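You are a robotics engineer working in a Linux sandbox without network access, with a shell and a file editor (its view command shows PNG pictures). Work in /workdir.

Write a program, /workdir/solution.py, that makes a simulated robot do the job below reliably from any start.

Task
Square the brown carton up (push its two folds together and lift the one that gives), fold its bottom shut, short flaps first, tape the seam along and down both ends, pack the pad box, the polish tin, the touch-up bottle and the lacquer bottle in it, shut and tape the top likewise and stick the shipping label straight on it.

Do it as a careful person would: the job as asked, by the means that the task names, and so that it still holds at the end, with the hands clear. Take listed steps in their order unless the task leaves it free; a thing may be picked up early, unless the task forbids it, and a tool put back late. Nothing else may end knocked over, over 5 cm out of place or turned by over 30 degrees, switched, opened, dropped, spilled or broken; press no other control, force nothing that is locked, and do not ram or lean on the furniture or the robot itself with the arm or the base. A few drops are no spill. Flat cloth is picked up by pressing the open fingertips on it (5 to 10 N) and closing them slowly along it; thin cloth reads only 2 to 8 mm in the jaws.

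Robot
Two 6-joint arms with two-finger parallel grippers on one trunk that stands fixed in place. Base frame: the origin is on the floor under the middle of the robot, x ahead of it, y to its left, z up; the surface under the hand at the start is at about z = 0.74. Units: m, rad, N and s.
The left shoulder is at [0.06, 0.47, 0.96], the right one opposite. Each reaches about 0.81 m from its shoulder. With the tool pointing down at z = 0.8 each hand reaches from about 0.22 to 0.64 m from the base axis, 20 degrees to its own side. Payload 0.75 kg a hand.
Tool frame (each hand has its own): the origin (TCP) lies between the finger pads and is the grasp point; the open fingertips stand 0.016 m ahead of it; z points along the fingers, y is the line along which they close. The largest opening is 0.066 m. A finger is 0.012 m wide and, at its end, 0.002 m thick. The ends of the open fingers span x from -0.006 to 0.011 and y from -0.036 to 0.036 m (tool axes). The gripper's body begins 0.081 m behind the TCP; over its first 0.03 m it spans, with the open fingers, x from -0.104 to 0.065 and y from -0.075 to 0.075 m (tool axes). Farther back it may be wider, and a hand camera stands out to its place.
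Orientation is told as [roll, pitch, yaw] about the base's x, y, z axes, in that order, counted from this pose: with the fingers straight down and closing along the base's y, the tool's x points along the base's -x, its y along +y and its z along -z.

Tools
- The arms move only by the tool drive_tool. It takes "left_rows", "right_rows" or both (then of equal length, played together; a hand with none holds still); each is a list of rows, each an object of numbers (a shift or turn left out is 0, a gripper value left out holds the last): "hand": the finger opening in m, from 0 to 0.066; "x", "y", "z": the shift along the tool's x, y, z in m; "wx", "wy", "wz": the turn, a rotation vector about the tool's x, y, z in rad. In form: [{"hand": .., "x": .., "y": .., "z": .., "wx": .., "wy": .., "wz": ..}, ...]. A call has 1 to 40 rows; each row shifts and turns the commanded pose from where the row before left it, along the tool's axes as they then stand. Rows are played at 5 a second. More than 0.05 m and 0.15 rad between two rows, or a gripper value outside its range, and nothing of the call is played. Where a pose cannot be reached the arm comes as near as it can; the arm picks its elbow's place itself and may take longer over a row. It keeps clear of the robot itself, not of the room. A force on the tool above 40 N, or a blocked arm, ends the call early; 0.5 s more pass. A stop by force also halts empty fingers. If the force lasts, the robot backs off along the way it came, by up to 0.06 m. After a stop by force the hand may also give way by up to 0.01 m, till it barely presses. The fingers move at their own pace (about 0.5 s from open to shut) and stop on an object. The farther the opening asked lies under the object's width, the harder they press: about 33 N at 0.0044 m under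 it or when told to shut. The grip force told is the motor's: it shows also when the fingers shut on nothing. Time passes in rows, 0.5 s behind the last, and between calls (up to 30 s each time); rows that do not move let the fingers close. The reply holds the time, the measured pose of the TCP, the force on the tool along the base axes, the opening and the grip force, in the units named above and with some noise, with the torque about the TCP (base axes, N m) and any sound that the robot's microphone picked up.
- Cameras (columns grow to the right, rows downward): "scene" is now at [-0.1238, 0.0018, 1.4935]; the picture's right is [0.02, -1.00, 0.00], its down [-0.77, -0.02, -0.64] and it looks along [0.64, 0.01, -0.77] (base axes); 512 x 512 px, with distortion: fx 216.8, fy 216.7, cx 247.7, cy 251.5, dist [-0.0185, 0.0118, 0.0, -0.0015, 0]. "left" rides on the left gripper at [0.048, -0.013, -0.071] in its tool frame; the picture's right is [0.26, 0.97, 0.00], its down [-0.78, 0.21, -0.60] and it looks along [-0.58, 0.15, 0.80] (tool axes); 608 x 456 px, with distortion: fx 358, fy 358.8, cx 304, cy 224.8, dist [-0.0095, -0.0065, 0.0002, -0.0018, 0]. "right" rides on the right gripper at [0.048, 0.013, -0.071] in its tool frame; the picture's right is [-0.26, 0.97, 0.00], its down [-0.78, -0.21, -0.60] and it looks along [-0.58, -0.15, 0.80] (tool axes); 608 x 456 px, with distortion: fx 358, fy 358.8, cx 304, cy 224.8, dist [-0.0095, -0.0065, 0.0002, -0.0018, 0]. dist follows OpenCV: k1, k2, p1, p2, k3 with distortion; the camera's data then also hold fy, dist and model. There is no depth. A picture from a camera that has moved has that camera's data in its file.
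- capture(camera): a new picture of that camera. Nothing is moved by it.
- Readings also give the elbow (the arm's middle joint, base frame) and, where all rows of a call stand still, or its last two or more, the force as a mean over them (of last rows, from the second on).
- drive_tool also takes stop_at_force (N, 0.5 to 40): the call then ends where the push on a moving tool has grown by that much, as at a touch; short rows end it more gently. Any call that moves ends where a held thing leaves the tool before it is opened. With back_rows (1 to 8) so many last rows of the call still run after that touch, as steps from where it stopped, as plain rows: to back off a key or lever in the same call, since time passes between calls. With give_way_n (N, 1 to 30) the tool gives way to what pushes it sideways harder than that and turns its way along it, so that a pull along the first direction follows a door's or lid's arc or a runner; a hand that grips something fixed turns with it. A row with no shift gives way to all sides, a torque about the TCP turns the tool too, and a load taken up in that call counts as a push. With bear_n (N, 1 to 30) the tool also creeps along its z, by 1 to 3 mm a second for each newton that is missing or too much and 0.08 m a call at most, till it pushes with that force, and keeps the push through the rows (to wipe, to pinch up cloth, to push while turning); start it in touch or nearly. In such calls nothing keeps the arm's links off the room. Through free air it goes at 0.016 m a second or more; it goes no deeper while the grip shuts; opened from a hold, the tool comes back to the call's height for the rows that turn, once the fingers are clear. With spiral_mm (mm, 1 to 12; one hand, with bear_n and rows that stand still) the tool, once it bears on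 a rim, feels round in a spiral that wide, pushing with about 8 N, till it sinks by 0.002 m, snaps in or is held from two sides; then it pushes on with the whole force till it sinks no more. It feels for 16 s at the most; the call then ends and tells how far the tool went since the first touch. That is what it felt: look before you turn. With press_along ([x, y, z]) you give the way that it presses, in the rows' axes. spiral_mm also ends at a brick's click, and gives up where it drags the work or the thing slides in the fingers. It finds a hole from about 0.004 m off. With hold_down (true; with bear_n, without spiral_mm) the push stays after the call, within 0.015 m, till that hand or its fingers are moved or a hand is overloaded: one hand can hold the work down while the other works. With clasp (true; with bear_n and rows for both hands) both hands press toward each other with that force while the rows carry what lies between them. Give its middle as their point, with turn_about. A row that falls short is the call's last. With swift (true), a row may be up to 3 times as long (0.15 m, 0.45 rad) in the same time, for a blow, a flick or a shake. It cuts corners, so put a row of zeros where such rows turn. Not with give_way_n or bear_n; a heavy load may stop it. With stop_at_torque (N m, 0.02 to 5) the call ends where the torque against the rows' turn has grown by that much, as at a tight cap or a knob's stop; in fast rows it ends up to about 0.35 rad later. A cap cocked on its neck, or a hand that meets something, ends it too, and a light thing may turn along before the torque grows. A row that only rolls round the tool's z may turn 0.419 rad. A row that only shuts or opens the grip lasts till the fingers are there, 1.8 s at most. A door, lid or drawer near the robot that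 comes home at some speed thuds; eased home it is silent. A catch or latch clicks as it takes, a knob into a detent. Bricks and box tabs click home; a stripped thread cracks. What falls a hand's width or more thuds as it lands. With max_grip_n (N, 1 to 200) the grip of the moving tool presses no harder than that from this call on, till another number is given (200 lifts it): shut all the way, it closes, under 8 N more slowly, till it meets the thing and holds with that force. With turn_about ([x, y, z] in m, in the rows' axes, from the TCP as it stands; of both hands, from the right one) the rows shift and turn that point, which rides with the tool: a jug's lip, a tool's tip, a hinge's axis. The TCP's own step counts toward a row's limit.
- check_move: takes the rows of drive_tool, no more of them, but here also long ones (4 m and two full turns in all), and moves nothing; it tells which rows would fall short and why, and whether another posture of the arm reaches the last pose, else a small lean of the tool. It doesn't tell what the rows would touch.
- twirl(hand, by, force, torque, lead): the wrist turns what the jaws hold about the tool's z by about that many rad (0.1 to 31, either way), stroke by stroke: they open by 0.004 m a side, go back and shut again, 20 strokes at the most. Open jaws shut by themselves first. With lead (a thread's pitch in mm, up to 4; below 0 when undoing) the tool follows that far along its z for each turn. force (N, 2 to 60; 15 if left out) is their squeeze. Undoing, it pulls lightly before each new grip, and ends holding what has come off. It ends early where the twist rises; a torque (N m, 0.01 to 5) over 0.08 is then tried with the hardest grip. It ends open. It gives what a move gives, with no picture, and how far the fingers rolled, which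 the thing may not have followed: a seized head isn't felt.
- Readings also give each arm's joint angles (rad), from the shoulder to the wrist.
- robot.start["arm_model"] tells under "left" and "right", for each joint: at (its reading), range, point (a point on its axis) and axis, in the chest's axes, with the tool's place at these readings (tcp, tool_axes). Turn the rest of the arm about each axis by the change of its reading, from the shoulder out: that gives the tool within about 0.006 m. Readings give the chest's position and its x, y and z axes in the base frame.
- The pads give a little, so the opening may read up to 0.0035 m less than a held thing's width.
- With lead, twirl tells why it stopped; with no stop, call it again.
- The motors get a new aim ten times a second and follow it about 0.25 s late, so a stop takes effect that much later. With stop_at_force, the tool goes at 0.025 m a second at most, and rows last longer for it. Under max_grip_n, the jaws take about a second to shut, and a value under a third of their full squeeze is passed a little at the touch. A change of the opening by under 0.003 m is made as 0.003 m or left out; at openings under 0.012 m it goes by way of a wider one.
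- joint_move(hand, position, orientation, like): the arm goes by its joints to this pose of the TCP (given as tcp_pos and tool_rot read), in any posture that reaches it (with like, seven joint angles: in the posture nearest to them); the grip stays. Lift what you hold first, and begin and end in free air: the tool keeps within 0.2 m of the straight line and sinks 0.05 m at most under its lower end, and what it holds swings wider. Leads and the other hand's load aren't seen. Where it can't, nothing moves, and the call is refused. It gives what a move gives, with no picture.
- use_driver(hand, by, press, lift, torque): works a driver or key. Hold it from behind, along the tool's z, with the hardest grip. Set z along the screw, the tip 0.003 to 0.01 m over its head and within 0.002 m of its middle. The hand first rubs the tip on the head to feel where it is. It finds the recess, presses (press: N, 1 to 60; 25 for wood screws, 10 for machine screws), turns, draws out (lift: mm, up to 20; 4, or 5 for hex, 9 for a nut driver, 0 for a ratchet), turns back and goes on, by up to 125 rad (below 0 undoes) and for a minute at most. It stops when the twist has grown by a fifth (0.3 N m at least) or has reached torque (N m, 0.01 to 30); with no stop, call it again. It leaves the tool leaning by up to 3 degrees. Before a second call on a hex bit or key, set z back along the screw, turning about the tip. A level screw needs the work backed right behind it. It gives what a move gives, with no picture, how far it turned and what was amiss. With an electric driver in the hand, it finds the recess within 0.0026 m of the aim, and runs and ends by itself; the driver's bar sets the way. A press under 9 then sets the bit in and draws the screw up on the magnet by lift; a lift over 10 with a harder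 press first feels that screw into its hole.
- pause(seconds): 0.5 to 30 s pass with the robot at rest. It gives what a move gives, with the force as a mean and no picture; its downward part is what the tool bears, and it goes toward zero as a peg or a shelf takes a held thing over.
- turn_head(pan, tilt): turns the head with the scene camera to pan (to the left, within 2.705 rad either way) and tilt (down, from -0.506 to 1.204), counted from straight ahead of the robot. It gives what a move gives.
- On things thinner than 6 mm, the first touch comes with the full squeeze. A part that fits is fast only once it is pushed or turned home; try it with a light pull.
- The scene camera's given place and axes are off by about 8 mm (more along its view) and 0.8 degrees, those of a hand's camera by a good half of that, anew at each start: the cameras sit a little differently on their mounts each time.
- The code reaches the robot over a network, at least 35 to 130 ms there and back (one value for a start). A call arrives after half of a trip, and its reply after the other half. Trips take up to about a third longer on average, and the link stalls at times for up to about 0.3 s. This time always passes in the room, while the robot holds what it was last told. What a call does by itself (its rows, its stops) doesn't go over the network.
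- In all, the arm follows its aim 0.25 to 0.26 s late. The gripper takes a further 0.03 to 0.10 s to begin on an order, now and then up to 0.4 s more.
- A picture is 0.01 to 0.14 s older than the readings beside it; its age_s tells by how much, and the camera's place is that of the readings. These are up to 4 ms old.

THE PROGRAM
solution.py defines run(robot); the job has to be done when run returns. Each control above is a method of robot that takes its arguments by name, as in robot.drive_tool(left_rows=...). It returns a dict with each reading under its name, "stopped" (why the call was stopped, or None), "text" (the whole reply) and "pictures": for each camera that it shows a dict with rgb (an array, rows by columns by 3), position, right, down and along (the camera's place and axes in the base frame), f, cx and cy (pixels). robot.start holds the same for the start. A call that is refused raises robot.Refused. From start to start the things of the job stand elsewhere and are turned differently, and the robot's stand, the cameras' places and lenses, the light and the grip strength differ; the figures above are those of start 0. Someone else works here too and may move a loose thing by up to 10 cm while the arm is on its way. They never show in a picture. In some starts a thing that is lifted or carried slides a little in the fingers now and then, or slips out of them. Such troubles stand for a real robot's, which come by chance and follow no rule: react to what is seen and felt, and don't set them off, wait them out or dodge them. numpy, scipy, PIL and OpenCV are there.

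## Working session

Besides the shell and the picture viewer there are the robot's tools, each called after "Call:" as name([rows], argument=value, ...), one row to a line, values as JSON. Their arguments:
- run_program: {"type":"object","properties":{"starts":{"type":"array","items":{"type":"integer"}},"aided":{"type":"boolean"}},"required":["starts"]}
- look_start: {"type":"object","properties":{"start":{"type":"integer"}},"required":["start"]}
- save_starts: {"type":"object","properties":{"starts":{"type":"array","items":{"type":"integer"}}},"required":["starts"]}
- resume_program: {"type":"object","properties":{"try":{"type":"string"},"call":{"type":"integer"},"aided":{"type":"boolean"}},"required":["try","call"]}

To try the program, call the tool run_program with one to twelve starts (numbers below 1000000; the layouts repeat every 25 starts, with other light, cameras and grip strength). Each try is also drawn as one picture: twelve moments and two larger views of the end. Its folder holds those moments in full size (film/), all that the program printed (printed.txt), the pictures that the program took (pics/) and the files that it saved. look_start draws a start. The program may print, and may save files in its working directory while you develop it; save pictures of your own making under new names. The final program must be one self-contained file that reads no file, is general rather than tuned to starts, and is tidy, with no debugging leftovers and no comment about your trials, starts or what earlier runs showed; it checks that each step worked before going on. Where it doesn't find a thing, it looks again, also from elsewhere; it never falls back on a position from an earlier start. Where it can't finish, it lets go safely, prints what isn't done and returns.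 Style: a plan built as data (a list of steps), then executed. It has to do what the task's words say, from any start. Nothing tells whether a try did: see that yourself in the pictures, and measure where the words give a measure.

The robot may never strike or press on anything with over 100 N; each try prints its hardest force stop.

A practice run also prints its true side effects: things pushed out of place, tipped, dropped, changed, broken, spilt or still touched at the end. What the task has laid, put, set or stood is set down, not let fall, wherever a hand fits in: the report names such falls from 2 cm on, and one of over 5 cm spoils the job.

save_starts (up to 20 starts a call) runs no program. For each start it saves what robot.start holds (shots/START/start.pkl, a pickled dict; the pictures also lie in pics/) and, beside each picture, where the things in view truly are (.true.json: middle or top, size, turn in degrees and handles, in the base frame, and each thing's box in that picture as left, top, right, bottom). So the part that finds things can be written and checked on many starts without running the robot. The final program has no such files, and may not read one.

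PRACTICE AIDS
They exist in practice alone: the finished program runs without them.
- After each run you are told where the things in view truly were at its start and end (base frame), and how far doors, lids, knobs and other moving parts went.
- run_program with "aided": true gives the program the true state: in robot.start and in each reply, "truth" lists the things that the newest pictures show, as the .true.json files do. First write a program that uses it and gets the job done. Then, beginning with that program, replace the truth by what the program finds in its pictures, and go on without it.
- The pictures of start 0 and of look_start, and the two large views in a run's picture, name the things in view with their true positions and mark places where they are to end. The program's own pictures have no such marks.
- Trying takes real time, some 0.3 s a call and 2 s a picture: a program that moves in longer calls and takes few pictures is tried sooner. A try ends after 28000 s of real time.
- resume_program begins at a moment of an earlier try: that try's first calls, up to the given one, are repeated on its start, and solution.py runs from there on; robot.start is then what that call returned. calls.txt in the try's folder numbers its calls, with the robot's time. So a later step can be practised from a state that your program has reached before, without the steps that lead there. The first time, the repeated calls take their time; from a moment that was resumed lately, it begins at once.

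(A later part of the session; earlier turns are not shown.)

View /tmp/m.png

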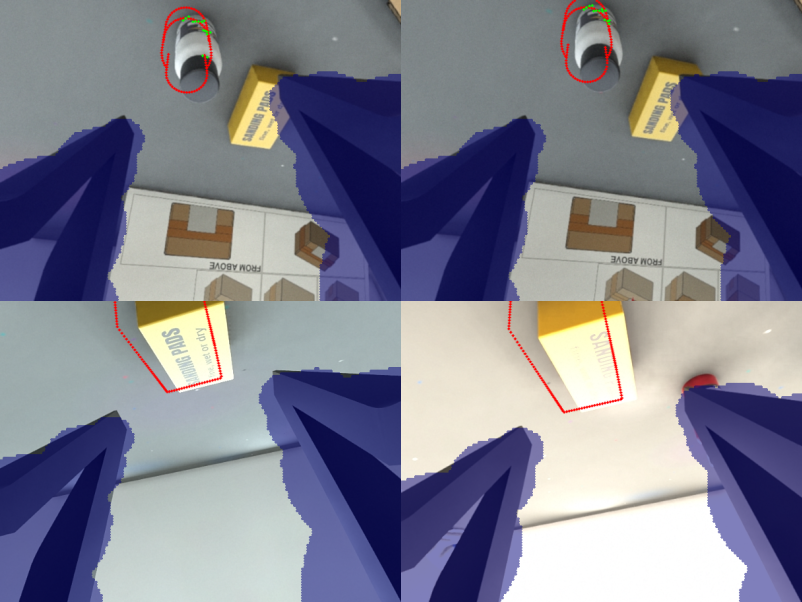

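```bash
cd /workdir && wc -l src/*.py dev/*.py
```

```text
   288 src/a_base.py
   332 src/b_drive.py
   359 src/c_see.py
   339 src/c_things.py
   186 src/d_flat.py
   243 src/e_box.py
   222 src/f_tape.py
   224 src/g_goods.py
   122 src/h_label.py
   123 src/i_plan.py
    20 dev/base0.py
   118 dev/box.py
    60 dev/cal.py
    28 dev/cal2.py
    14 dev/col.py
    12 dev/crop.py
    33 dev/dry.py
     6 dev/ed.py
     1 dev/exp.py
   178 dev/hook.py
    99 dev/hook_old.py
    46 dev/kin.py
    13 dev/lag.py
    27 dev/lay.py
     9 dev/lid.py
    15 dev/mont.py
    63 dev/mot0.py
   146 dev/mot1.py
    30 dev/off.py
    15 dev/perview.py
    17 dev/rips.py
    11 dev/rollerr.py
     4 dev/sc.py
    63 dev/sim.py
    13 dev/sq.py
    17 dev/tp.py
    35 dev/vis0.py
    64 dev/vo.py
  3595 total
```

```bash
cd /workdir && cat src/a_base.py src/c_see.py
```

```text
"""Makes up a flat carton, tapes it, packs it and labels it, with two arms and three cameras.

Lengths are in metres and forces in newtons. Joint angles are in radians, all other angles in degrees.
"""
import itertools
import math
from collections import namedtuple
from functools import partial

import cv2
import numpy as np
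from scipy.optimize import least_squares
from scipy.spatial.transform import Rotation

SIDES = ('left', 'right')
OTHER = {'left': 'right', 'right': 'left'}
INWARD = {'left': -1.0, 'right': 1.0}       # the way along y from each arm to the robot's middle
TABLE, DECK = 0.74, 0.83                    # the heights of the table and of the robot's deck
WIDE = 0.066                                # the fingers' largest opening
ZERO = np.zeros(3)
UP = np.array([0.0, 0.0, 1.0])


class Failure(Exception):
    """A step did not do what it was meant to."""


def require(condition, complaint):
    if not condition:
        raise Failure(complaint)


# ---------------------------------------------------------------- geometry

def vec(*values):
    return np.array(values, float)


def norm(v):
    return float(np.linalg.norm(v))


def unit(v):
    return np.asarray(v, float) / norm(v)


def sin(degrees):
    return math.sin(math.radians(degrees))


def cos(degrees):
    return math.cos(math.radians(degrees))


def heading(azimuth):
    return vec(cos(azimuth), sin(azimuth), 0)


def azimuth_of(v):
    return math.degrees(math.atan2(v[1], v[0]))


def wrap(degrees, period=360):
    return (degrees + period / 2) % period - period / 2


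def rot_y(radians):
    c, s = math.cos(radians), math.sin(radians)
    return np.array([[c, 0, s], [0, 1, 0], [-s, 0, c]])


def rot_z(radians):
    c, s = math.cos(radians), math.sin(radians)
    return np.array([[c, -s, 0], [s, c, 0], [0, 0, 1]])


def yawed(degrees):
    return rot_z(math.radians(degrees))


def turn(rotation_vector):
    return cv2.Rodrigues(np.asarray(rotation_vector, float))[0]


def turn_about(axis, degrees):
    return turn(unit(axis) * math.radians(degrees))


def turn_between(first, second):
    """The rotation vector from one set of axes to another, in the first."""
    return Rotation.from_matrix(first.T @ second).as_rotvec()


def axes_from(z, x):
    z = unit(z)
    x = unit(x - z * np.dot(x, z))
    return np.c_[x, np.cross(z, x), z]


def leaning(toward, lean):
    """Tool axes with the fingers down and pointing `lean` degrees toward a level direction.

    The bulky side of the hand (its -x) faces that direction too.
    """
    return axes_from(toward * sin(lean) - UP * cos(lean), -toward * cos(lean) - UP * sin(lean))


class Frame(namedtuple('Frame', 'p R')):
    """A place and three axes."""

    def at(self, *local):
        return self.p + self.R @ vec(*local)

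    def place(self, points):
        return self.p + np.asarray(points, float) @ self.R.T

    def local(self, points):
        return (np.asarray(points, float) - self.p) @ self.R

    def __mul__(self, other):
        return Frame(self.place(other.p), self.R @ other.R)

    def moved(self, shift, angle=0.0):
        """Shifted along the base's axes and turned about the vertical."""
        return Frame(self.p + shift, yawed(angle) @ self.R)

    @property
    def is_upright(self):
        return self.R[2, 2] > 0.9

    @property
    def inverse(self):
        return Frame(self.local(ZERO), self.R.T)

    @property
    def yaw(self):
        return azimuth_of(self.R[:, 0])


def level(x, y, z, yaw):
    return Frame(vec(x, y, z), yawed(yaw))


Block = namedtuple('Block', 'frame half')


def block(frame, xs, ys, zs):
    """The block that spans these ranges along a frame's axes."""
    span = np.array([xs, ys, zs], float)
    return Block(Frame(frame.place(span.mean(1)), frame.R), np.abs(span[:, 1] - span[:, 0]) / 2)


# ---------------------------------------------------------------- the arms' build

BASE = Frame(ZERO, np.eye(3))
HAND_DOWN = np.diag([-1.0, 1.0, -1.0])
SHOULDER = {'left': vec(0.06, 0.47, 0.96), 'right': vec(0.06, -0.47, 0.96)}
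UPPER_ARM, ELBOW_OFFSET, FOREARM, HAND = math.hypot(0.3, 0.06), math.atan2(0.06, 0.3), 0.3, 0.1997
JOINT_LOW = vec(-3.054, -1.815, 0.3, -3.054, -1.8326, -3.054)     # the elbow is kept a little bent
JOINT_HIGH = vec(3.054, 1.2217, 3.1067, 3.054, 2.199, 3.054)
TIP = 0.016                                                     # the fingertips, ahead of the TCP
TIP_BACK, TIP_MIDDLE, TIP_FRONT = -0.005, 0.001, 0.008          # and their span along the tool's x

# How far a joint stays behind its aim: by friction, under the arm's weight, and under a torque.
FRICTION = vec(0.0022, 0.003, 0.006, 0.0035, 0.004, 0.0025)
FRICTION_BY_LOAD = vec(0, 0.0017, 0, 0, 0, 0)
SAG = vec(0, 0.0031, 0.0026, 0.011, 0, 0)
STIFFNESS = vec(70, 420, 360, 60, 70, 12)

Posture = namedtuple('Posture', 'tool elbow wrist pivots axes')


def posture(side, q):
    sign, shoulder = INWARD[side], SHOULDER[side]
    base = rot_z(sign * q[0])
    elbow = shoulder + base @ rot_y(q[1] + ELBOW_OFFSET)[:, 2] * UPPER_ARM
    forearm = base @ rot_y(q[1] + q[2]) @ rot_z(sign * q[3])
    wrist = elbow + forearm[:, 2] * FOREARM
    R = forearm @ rot_y(q[4]) @ rot_z(sign * q[5])
    axes = np.array([sign * UP, base[:, 1], base[:, 1], sign * forearm[:, 2], forearm[:, 1], sign * R[:, 2]])
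    pivots = np.array([shoulder, shoulder, elbow, wrist, wrist, wrist])
    return Posture(Frame(wrist + R[:, 2] * HAND, R), elbow, wrist, pivots, axes)


def joint_choices(side, tool):
    """The joint angles that put the tool there: with the wrist bent either way, or none if it is too far."""
    sign = INWARD[side]
    reach = tool.p - tool.R[:, 2] * HAND - SHOULDER[side]
    bend = (reach @ reach - UPPER_ARM ** 2 - FOREARM ** 2) / (2 * UPPER_ARM * FOREARM)
    if abs(bend) > 1:
        return []
    bend = math.acos(bend)
    swing = math.atan2(reach[1], reach[0])
    slope = math.atan2(math.hypot(*reach[:2]), reach[2])
    slope -= math.atan2(FOREARM * math.sin(bend), UPPER_ARM + FOREARM * math.cos(bend))
    M = (rot_z(swing) @ rot_y(slope + bend)).T @ tool.R
    arm = sign * swing, slope - ELBOW_OFFSET, bend + ELBOW_OFFSET
    return [vec(*arm, sign * math.atan2(way * M[1, 2], way * M[0, 2]), way * math.acos(np.clip(M[2, 2], -1, 1)),
                sign * math.atan2(way * M[2, 1], -way * M[2, 0])) for way in (1, -1)]


def joints_near(side, tool, q):
    return min(joint_choices(side, tool), key=lambda choice: np.abs(choice - q).max(), default=None)


def leeway(q):
    """How far the joints are from their ends; below zero where they cannot be set so."""
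    return -1.0 if q is None else float(min((q - JOINT_LOW).min(), (JOINT_HIGH - q).min()))


def trace(side, tools, q):
    """The joint angles for a run of tool poses, going on from q; None where the arm cannot follow."""
    track = []
    for tool in tools:
        before, q = q, joints_near(side, tool, q)
        if leeway(q) <= 0 or np.abs(q - before).max() > 1.2:
            return None
        track.append(q)
    return track


def best_start(side, tools):
    """The joint angles to begin a run of tool poses with, and the least leeway that the run then has."""
    best, best_score, best_leeway = None, -math.inf, -1.0
    for q in joint_choices(side, tools[0]):
        track = trace(side, tools, q)
        if track:
            least = min(map(leeway, track))
            score = min(least, 0.25) - 0.02 * abs(q[3])
            if score > best_score:
                best, best_score, best_leeway = q, score, least
    return best, best_leeway


def misreading(side, read):
    """What the true joint angles exceed those read by, for a unit of each of an arm's nine errors.

    These are an angle at each joint and a shift of the whole hand.
    """
    _, _, wrist, pivots, axes = posture(side, read)
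    by_arm = np.linalg.inv(np.cross(axes[:3], wrist - pivots[:3]).T)
    by_wrist = -np.linalg.solve(axes[3:] @ axes[3:].T + 0.002 * np.eye(3), axes[3:] @ axes[:3].T @ by_arm)
    return np.c_[np.eye(6), np.r_[by_arm, by_wrist]]


def joint_torques(arm_posture, point, force):
    return (np.cross(point - arm_posture.pivots, force) * arm_posture.axes).sum(1)


def weight_torques(arm_posture):
    tool, elbow, wrist, pivots, _ = arm_posture
    links = ((0.8, pivots[0] + (elbow - pivots[0]) * 0.68), (0.32, elbow + (wrist - elbow) * 0.35),
             (0.41, elbow + (wrist - elbow) * 0.8), (0.12, tool.at(0, 0, -0.155)), (0.6, tool.at(-0.015, 0, -0.095)))
    return sum(joint_torques(arm_posture, middle, -9.81 * mass * UP) * (np.arange(6) <= last)
               for last, (mass, middle) in enumerate(links, 1))


def hand_balls(opening):
    """Balls (x, y, z, radius, in tool axes) that fill out the fingers, the gripper and its cameras."""
    finger = ((0.001, 0.002, 0.008, 0.008), (0.003, 0.005, -0.01, 0.012),
              (0.003, 0.01, -0.035, 0.018), (-0.002, 0.014, -0.065, 0.026))
    balls = [(x, way * (opening / 2 + y), z, radius) for way in (-1, 1) for x, y, z, radius in finger]
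    balls += [(0, y, -0.099, 0.026) for y in (-0.056, -0.019, 0.019, 0.056)]
    balls += [(0.046, 0, -0.08, 0.026), (-0.08, 0, -0.106, 0.033), (-0.045, 0, -0.135, 0.03),
              (0, 0, -0.135, 0.04), (0, 0, -0.17, 0.038), (0, 0, -0.2, 0.042)]
    return np.array(balls)


def arm_balls(side, q, on_hand):
    """The balls of a whole arm in the base frame; `on_hand` are those that ride with the tool."""
    tool, elbow, wrist, _, _ = posture(side, q)
    shares = np.linspace(0.16, 1, 6)[:, None]
    links = np.r_[wrist + (elbow - wrist) * shares, elbow + (SHOULDER[side] - elbow) * shares[:3]]
    return np.r_[np.c_[tool.place(on_hand[:, :3]), on_hand[:, 3]], np.c_[links, np.full(len(links), 0.045)]]


def gaps_to_blocks(balls, blocks):
    """For each block, how far the nearest ball is from it."""
    middles, axes, halves = (np.array(part) for part in zip(*((b.frame.p, b.frame.R, b.half) for b in blocks)))
    over = np.abs((balls[None, :, :3] - middles[:, None]) @ axes) - halves[:, None]
    return (np.linalg.norm(np.maximum(over, 0), axis=2) + np.minimum(over.max(2), 0) - balls[:, 3]).min(1)


def gap_between(first, second):
    apart = np.linalg.norm(first[:, None, :3] - second[None, :, :3], axis=2)
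    return (apart - first[:, None, 3] - second[None, :, 3]).min()


# ---------------------------------------------------------------- pictures

def ramp(values, low, high):
    return np.clip((values - low) / (high - low), 0, 1)


def camera_frame(picture):
    u, _, v = np.linalg.svd(np.c_[picture['right'], picture['down'], picture['along']])
    return Frame(vec(*picture['position']), u @ v)


def nudged(frame, change):
    """A frame turned by the first three numbers and shifted by the last three, in its own axes."""
    return frame * Frame(change[3:], turn(change[:3]))


HUES = {'card': (33, 7, 0.33), 'amber': (30, 10, 0.55), 'red': (359, 12, 0.55), 'yellow': (46, 6, 0.62),
        'teal': (196, 10, 0.42)}                    # hue, its tolerance, saturation


class View:
    """One picture, with the camera's true place and the parts of it that the robot hides."""

    def __init__(self, eyes, camera, picture):
        body = eyes.body
        self.camera = camera
        self.focus, self.centre = vec(picture['f'], picture['fy']), vec(picture['cx'], picture['cy'])
        self.distortion = vec(*picture['dist'])
        self.given = camera_frame(picture)
        self.joints = {side: arm.read_joints(body.reply) for side, arm in body.arms.items()}
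        self.openings = {side: body.opening(side) for side in SIDES}
        if camera in SIDES:
            self.mount = eyes.mounts[camera]
            self.joints[camera] = joints_near(camera, self.given * self.mount.inverse, self.joints[camera])
        self.misreadings = {side: misreading(side, q) for side, q in self.joints.items()}
        self.read_colours(picture['rgb'])
        self.align(eyes.errors)

    def joints_with(self, side, errors):
        return self.joints[side] + self.misreadings[side] @ errors[6:]

    def frame_with(self, errors):
        """The camera's place, given its mount's six errors and, on a hand, the arm's nine."""
        if self.camera not in SIDES:
            return nudged(self.given, errors)
        return nudged(posture(self.camera, self.joints_with(self.camera, errors)).tool * self.mount, errors[:6])

    def align(self, errors):
        self.frame = self.frame_with(errors[self.camera])
        self.maps = {}
        columns, rows = np.meshgrid(*(np.arange(1.5, count, 4) for count in self.size))
        pixels = np.c_[columns.ravel(), rows.ravel()]
        deck = FIXTURES[1]
        hidden = (np.abs(deck.frame.local(self.on_level(pixels, DECK))) <= deck.half + 0.002)[:, :2].all(1)
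        rays = self.rays(pixels)
        for side in SIDES:
            on_hand = hand_balls(self.openings[side])
            balls = arm_balls(side, self.joints_with(side, errors[side]), on_hand)
            if side == self.camera:
                balls = np.delete(balls, slice(8, len(on_hand)), axis=0)
            middles = self.frame.local(balls[:, :3])
            touch = np.sqrt(np.maximum((middles ** 2).sum(1) - (1.1 * balls[:, 3]) ** 2, 1e-6))
            hidden |= (rays @ middles.T > touch).any(1)
        self.hidden = cv2.resize(hidden.reshape(rows.shape).astype(np.uint8), self.size) > 0

    def project(self, points, frame=None):
        local = (frame or self.frame).local(points)
        flat = np.clip(local[..., :2] / np.maximum(local[..., 2:], 1e-3), -30, 30)
        x, y = flat[..., 0], flat[..., 1]
        k1, k2, p1, p2, _ = self.distortion
        r = np.minimum(x * x + y * y, 2.5)
        gain = 1 + k1 * r + k2 * r * r
        return np.stack([x * gain + 2 * p1 * x * y + p2 * (r + 2 * x * x),
                         y * gain + 2 * p2 * x * y + p1 * (r + 2 * y * y)], -1) * self.focus + self.centre

    def rays(self, pixels):
        """Unit vectors in the camera's axes."""
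        lens = np.c_[np.r_[np.diag(self.focus), [(0, 0)]], np.r_[self.centre, 1]]
        flat = cv2.undistortPoints(np.reshape(pixels, (-1, 1, 2)).astype(float), lens, self.distortion)[:, 0]
        rays = np.c_[flat, np.ones(len(flat))]
        return rays / np.linalg.norm(rays, axis=1, keepdims=True)

    def on_level(self, pixels, z):
        rays = self.rays(pixels) @ self.frame.R.T
        return self.frame.p + rays * (z - self.frame.p[2]) / np.minimum(rays[:, 2:], -1e-3)

    def scale(self, point):
        """Pixels to a metre at a point."""
        return self.focus[0] / max(self.frame.local(point)[2], 0.1)

    def read_colours(self, rgb):
        """Takes out the colour cast, going by the many grey things in view."""
        rgb = cv2.GaussianBlur(rgb.astype(np.float32), (0, 0), 0.6)
        some = rgb[::4, ::4].reshape(-1, 3)
        grey = some[(some.min(1) > 0.76 * some.max(1)) & (some.min(1) > 25) & (some.max(1) < 245)]
        rgb /= np.median(grey / grey.mean(1, keepdims=True), axis=0).astype(np.float32)
        self.hue, saturation, self.value = cv2.split(cv2.cvtColor(rgb, cv2.COLOR_RGB2HSV))
        self.saturation = saturation * self.value / (self.value + 10)
        self.size = self.hue.shape[::-1]

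    def likeness(self, colour):
        """For each pixel, how like that colour it is; not a number where the robot is in the way."""
        if colour not in self.maps:
            if colour in HUES:
                hue, tolerance, saturation = HUES[colour]
                like = ramp(self.saturation, 0.15 * saturation, saturation)
                like *= ramp(-np.abs(wrap(self.hue - hue)), -2 * tolerance, -tolerance)
            elif colour == 'dark':
                like = -np.log(self.value * (1 + 2 * ramp(self.saturation, 0.15, 0.65)) + 15)
            else:
                like = 1.5 * np.log(self.value * (1 - self.saturation) + 60)
                if colour == 'paper':
                    like = cv2.morphologyEx(like, cv2.MORPH_CLOSE, np.ones((5, 5) if self.camera in SIDES else (3, 3)))
            self.maps[colour] = np.where(self.hidden, np.nan, like).astype(np.float32)
        return self.maps[colour]

    def sample(self, colours, pixels):
        """Each row of `pixels` read in the likeness of its own colour."""
        values = np.empty(pixels.shape[:2], np.float32)
        for colour in set(colours):
            rows = colours == colour
            values[rows] = cv2.remap(self.likeness(colour), pixels[rows].astype(np.float32), None, cv2.INTER_LINEAR,
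                                     borderValue=math.nan)
        return values


# A shape is a list of convex parts, of which the later ones cover the earlier.
Part = namedtuple('Part', 'colour corners')
Fit = namedtuple('Fit', 'values support seen doubt')


def cuboid(colour, xs, ys, zs):
    return Part(colour, np.array(list(itertools.product(xs, ys, zs)), float))


def drum(colour, rings, x=0.0, y=0.0):
    """An upright round part, by the heights and radii of its rings."""
    return Part(colour, np.array([(x + r * cos(a), y + r * sin(a), z) for z, r in rings for a in range(0, 360, 15)]))


def placed(frame, shape):
    return [Part(part.colour, frame.place(part.corners)) for part in shape]


def corners_of(shape):
    return np.concatenate([part.corners for part in shape])


class Outline:
    """Points on the edges that a shape shows to a camera, each of them between two of its corners."""

    def __init__(self, view, shape, frame, spacing):
        corners = corners_of(shape)
        pixels, depths = view.project(corners, frame), frame.local(corners)[:, 2]
        hulls, samples, start = [], [np.zeros((0, 6))], 0
        for number, part in enumerate(shape):
            own = np.arange(start, start := start + len(part.corners))
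            first = own[cv2.convexHull(pixels[own].astype(np.float32), returnPoints=False)[:, 0]]
            second = np.roll(first, -1)
            runs = pixels[second] - pixels[first]
            lengths = np.linalg.norm(runs, axis=1) + 1e-6
            if depths[own].min() > 0.015:
                normals, ends = runs[:, ::-1] * (1, -1) / lengths[:, None], np.cumsum(lengths)
                marks = np.arange(spacing / 2, ends[-1], spacing)
                edge = np.searchsorted(ends, marks)
                samples.append(np.c_[first[edge], second[edge], 1 - (ends[edge] - marks) / lengths[edge],
                                     normals[edge], np.full(len(edge), number)])
                hulls.append((number, normals, (normals * pixels[first]).sum(1)))
        samples = np.concatenate(samples)
        self.ends, self.shares = samples[:, :2].astype(int), samples[:, 2:3]
        self.normals, owners = samples[:, 3:5], samples[:, 5].astype(int)
        self.colours = np.array([part.colour for part in shape])[owners]
        outside = view.project(self.points(corners), frame) + self.normals
        shown = (np.abs(outside - view.centre) < view.size).all(1)
        for number, normals, reaches in hulls:
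            covers = (owners < number) | ((owners > number) & (self.colours == shape[number].colour))
            shown &= ~(covers & (outside @ normals.T < reaches).all(1))
        self.keep(shown)

    def keep(self, chosen):
        self.ends, self.shares = self.ends[chosen], self.shares[chosen]
        self.normals, self.colours = self.normals[chosen], self.colours[chosen]

    def points(self, corners):
        return corners[self.ends[:, 0]] * (1 - self.shares) + corners[self.ends[:, 1]] * self.shares

    def match(self, view, pixels, radius):
        """Seeks the picture's edge across each point, keeps the points that have one and returns how many were in sight."""
        steps = np.arange(-math.ceil(radius) - 3, math.ceil(radius) + 3.1, 0.5)
        profiles = view.sample(self.colours, pixels[:, None] + steps[:, None] * self.normals[:, None])
        taps = np.arange(-2.5, 2.6, 0.5)
        taps *= np.exp(-taps ** 2 / 2)
        falls = np.lib.stride_tricks.sliding_window_view(profiles, len(taps), axis=1) @ (-2 * taps / np.abs(taps).sum())
        steps, middle = steps[5:-5], falls[:, 1:-1]
        in_sight = np.isfinite(falls[:, len(steps) // 2])
        peaks = (middle >= falls[:, :-2]) & (middle > falls[:, 2:]) & (middle > 0.12)
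        merits = np.where(peaks, np.minimum(middle, 0.6) * (1 - 0.5 * np.abs(steps[1:-1]) / (radius + 1)), 0)
        best, rows = merits.argmax(1) + 1, np.arange(len(falls))
        before, at, after = (falls[rows, best + i] for i in (-1, 0, 1))
        found = in_sight & (merits.max(1, initial=0) > 0)
        offsets = steps[best] + 0.25 * (after - before) / np.maximum(2 * at - before - after, 1e-6)
        self.targets = ((pixels * self.normals).sum(1) + offsets)[found]
        self.keep(found)
        return in_sight.sum()

    def errors(self, view, corners, frame):
        return (view.project(self.points(corners), frame) * self.normals).sum(1) - self.targets


def fit(views, model, guess, spread, radii, start=None):
    """The numbers for which `model`, giving a shape and the cameras' places, agrees best with the views.

    They are taken to lie about `spread` from `guess`; edges are sought within each of the `radii` in turn.
    """
    guess, spread = vec(*guess), vec(*spread)
    values = guess if start is None else start
    for radius in radii:
        shape, frames = model(values)
        corners, matches, seen = corners_of(shape), [], 0
        for number, (view, frame) in enumerate(zip(views, frames)):
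            outline = Outline(view, shape, frame, 5 if view.camera in SIDES else 2.5)
            reach = max(radius * view.scale(corners.mean(0)), 2)
            seen += outline.match(view, view.project(outline.points(corners), frame), reach)
            matches.append((number, outline, max(reach / 5, 0.7)))

        def misfit(trial):
            trial_shape, trial_frames = model(trial)
            trial_corners = corners_of(trial_shape)
            errors = np.concatenate([outline.errors(views[number], trial_corners, trial_frames[number]) / tolerance
                                     for number, outline, tolerance in matches])
            return np.r_[np.sign(errors) * np.sqrt(np.log1p(errors ** 2)), 2 * (trial - guess) / spread]

        result = least_squares(misfit, values, x_scale=spread, max_nfev=6, ftol=1e-3)
        values = result.x
    agreeing = (np.abs(result.fun[:-len(guess)]) < 1.3).sum()
    return Fit(values, agreeing / max(seen, 1), seen, 2 * np.sqrt(np.diag(np.linalg.inv(result.jac.T @ result.jac))))


def seek(views, shape, around, radius, step, turns=(0,)):
    """The place near `around`, turned by one of `turns`, where a shape's outline stands out best; with its score."""
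    marks = np.arange(-(radius // step), radius // step + 1) * step
    shifts = np.array([(x, y, 0) for x in marks for y in marks])
    size = np.ptp(corners_of(shape), axis=0).max()
    best = -math.inf, around
    for angle in turns:
        frame = around.moved(ZERO, angle)
        parts, total, seen, wanted = placed(frame, shape), np.zeros(len(shifts)), 0, 1
        for view in views:
            scale = view.scale(frame.p)
            outline = Outline(view, parts, view.frame, max(size * scale / 20, 1.5))
            pixels = view.project(outline.points(corners_of(parts))[:, None] + shifts)
            across = outline.normals[:, None] * max(0.8 * step * scale, 1.2)
            contrast = view.sample(outline.colours, pixels - across) - view.sample(outline.colours, pixels + across)
            total += np.nansum(np.tanh(contrast / 0.25), axis=0)
            seen, wanted = seen + np.isfinite(contrast).sum(0), max(wanted, len(contrast))
        scores = total / (0.5 * wanted + 0.75 * seen)
        if scores.max() > best[0]:
            best = scores.max(), frame.moved(shifts[scores.argmax()])
    return best


def blobs(view, colour, size, z):
    """Where, on a level, the view shows patches of this colour and size; the plainest first."""
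    like = view.likeness(colour)
    like = np.where(np.isnan(like), np.nanmedian(like), like)
    width = 0.3 * size * view.scale(view.on_level(view.centre, z)[0])
    patches = cv2.GaussianBlur(like, (0, 0), width) - cv2.GaussianBlur(like, (0, 0), 2.5 * width)
    rows, columns = np.nonzero((patches == cv2.dilate(patches, np.ones((5, 5)))) & (patches > 0.02))
    order = np.argsort(-patches[rows, columns])
    return view.on_level(np.c_[columns, rows][order], z) if len(order) else np.zeros((0, 3))


class Eyes:
    """The three cameras, and where to hold the hands so that theirs see a thing."""

    def __init__(self, body):
        self.body = body
        self.errors = {'scene': np.zeros(6), 'left': np.zeros(15), 'right': np.zeros(15)}
        self.mounts = {side: arm.read_tool(body.reply).inverse * camera_frame(body.reply['pictures'][side])
                       for side, arm in body.arms.items()}

    def snap(self, camera):
        if not self.body.at_rest:
            self.body.wait(0.6)
        return View(self, camera, self.body.robot.capture(camera=camera)['pictures'][camera])

    def calibrate(self, views, shape, frame):
        """Finds the errors of the joints and the cameras' mounts from views of a known shape near `frame`."""
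        def errors_in(values):
            return {'scene': values[3:9], 'left': values[9:24], 'right': values[24:]}

        def model(values):
            errors = errors_in(values)
            return (placed(frame * level(*values[:2], 0, values[2]), shape),
                    [view.frame_with(errors[view.camera]) for view in views])

        values = np.r_[ZERO, self.errors['scene'], self.errors['left'], self.errors['right']]
        on_hand = [0.008] * 3 + [0.005] * 3 + [0.03, 0.01, 0.02, 0.08, 0.08, 0.08] + [0.008, 0.008, 0.004]
        spread = [0.015, 0.015, 3] + [0.012] * 3 + [0.008] * 3 + on_hand * 2
        for radii in ((0.09, 0.06, 0.045, 0.03), (0.045, 0.03, 0.015, 0.007), (0.015, 0.007, 0.003, 0.002)):
            result = fit(views, model, values * 0, spread, radii, start=values)
            values = result.values
            for view in views:
                view.align(errors_in(values))
        self.errors = errors_in(values)
        for side, arm in self.body.arms.items():
            read, arm.errors = arm.as_read(arm.q), self.errors[side][6:]
            arm.q = arm.as_true(read)
        return frame * level(*values[:2], 0, values[2]), result.support

    def stance(self, side, target, direction, distance):
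        """Joint angles from which the camera sees `target` past the fingertips, with a chance roll; or None."""
        body, mount = self.body, self.mounts[side]
        sight = Frame(mount.p, axes_from(mount.R[:, 2] + 0.4 * UP, mount.R[:, 0]))
        tool = Frame(target - unit(direction) * distance, axes_from(direction, body.random.normal(size=3))) * sight.inverse
        q, least = best_start(side, [tool])
        usable = least > 0.12 and q[2] > 0.8 and abs(q[3]) < 1.7 and abs(q[4]) > 0.2 and body.room(side, q, WIDE).min() > 0.035
        return q if usable else None

    def go(self, stances):
        self.body.travel({side: [Way(*posture(side, q).tool, None if self.body.arms[side].load.balls.size else WIDE)]
                          for side, q in stances.items()})

    def near_stance(self, side, target, direction, distance):
        """A stance that looks about that way, and is not far to go to."""
        arm, found = self.body.arms[side], []
        for spread in np.linspace(0.01, 0.5, 1200):
            q = self.stance(side, target, unit(direction) + self.body.random.normal(0, spread, 3),
                            distance * (1 + self.body.random.uniform(0, 1.5 * spread)))
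            if q is not None:
                found.append((np.abs(q - arm.q).max() + abs(q[5]) + 8 * spread, q))
            if len(found) == 12:
                break
        require(found, f'the {side} camera cannot be brought to bear')
        return min(found, key=lambda option: option[0])[1]

    def peer(self, side, target, direction, distance):
        self.go({side: self.near_stance(side, target, direction, distance)})
        return self.snap(side)

    def circle(self, side, target, count):
        """Pictures of one place from postures that differ as much as they can."""
        random = self.body.random
        options = [q for _ in range(2500) if (q := self.stance(
            side, target, heading(random.uniform(0, 360)) * random.uniform(0, 1) - UP, random.uniform(0.26, 0.38)))
            is not None and q[4] > 0 and abs(q[5]) < 2.4]
        require(len(options) > count, f'the {side} camera cannot be brought to bear')
        options, chosen = np.array(options), [self.body.arms[side].q]
        for _ in range(count):
            apart = np.linalg.norm((options[:, None] - chosen) * (2, 2, 2, 1, 1.5, 0.6), axis=2).min(1)
            chosen.append(options[apart.argmax()])
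        views, q, chosen = [], chosen[0], chosen[1:]
        while chosen:
            q = chosen.pop(int(np.abs(np.array(chosen) - q).max(1).argmin()))
            self.go({side: q})
            views.append(self.snap(side))
        return views
```

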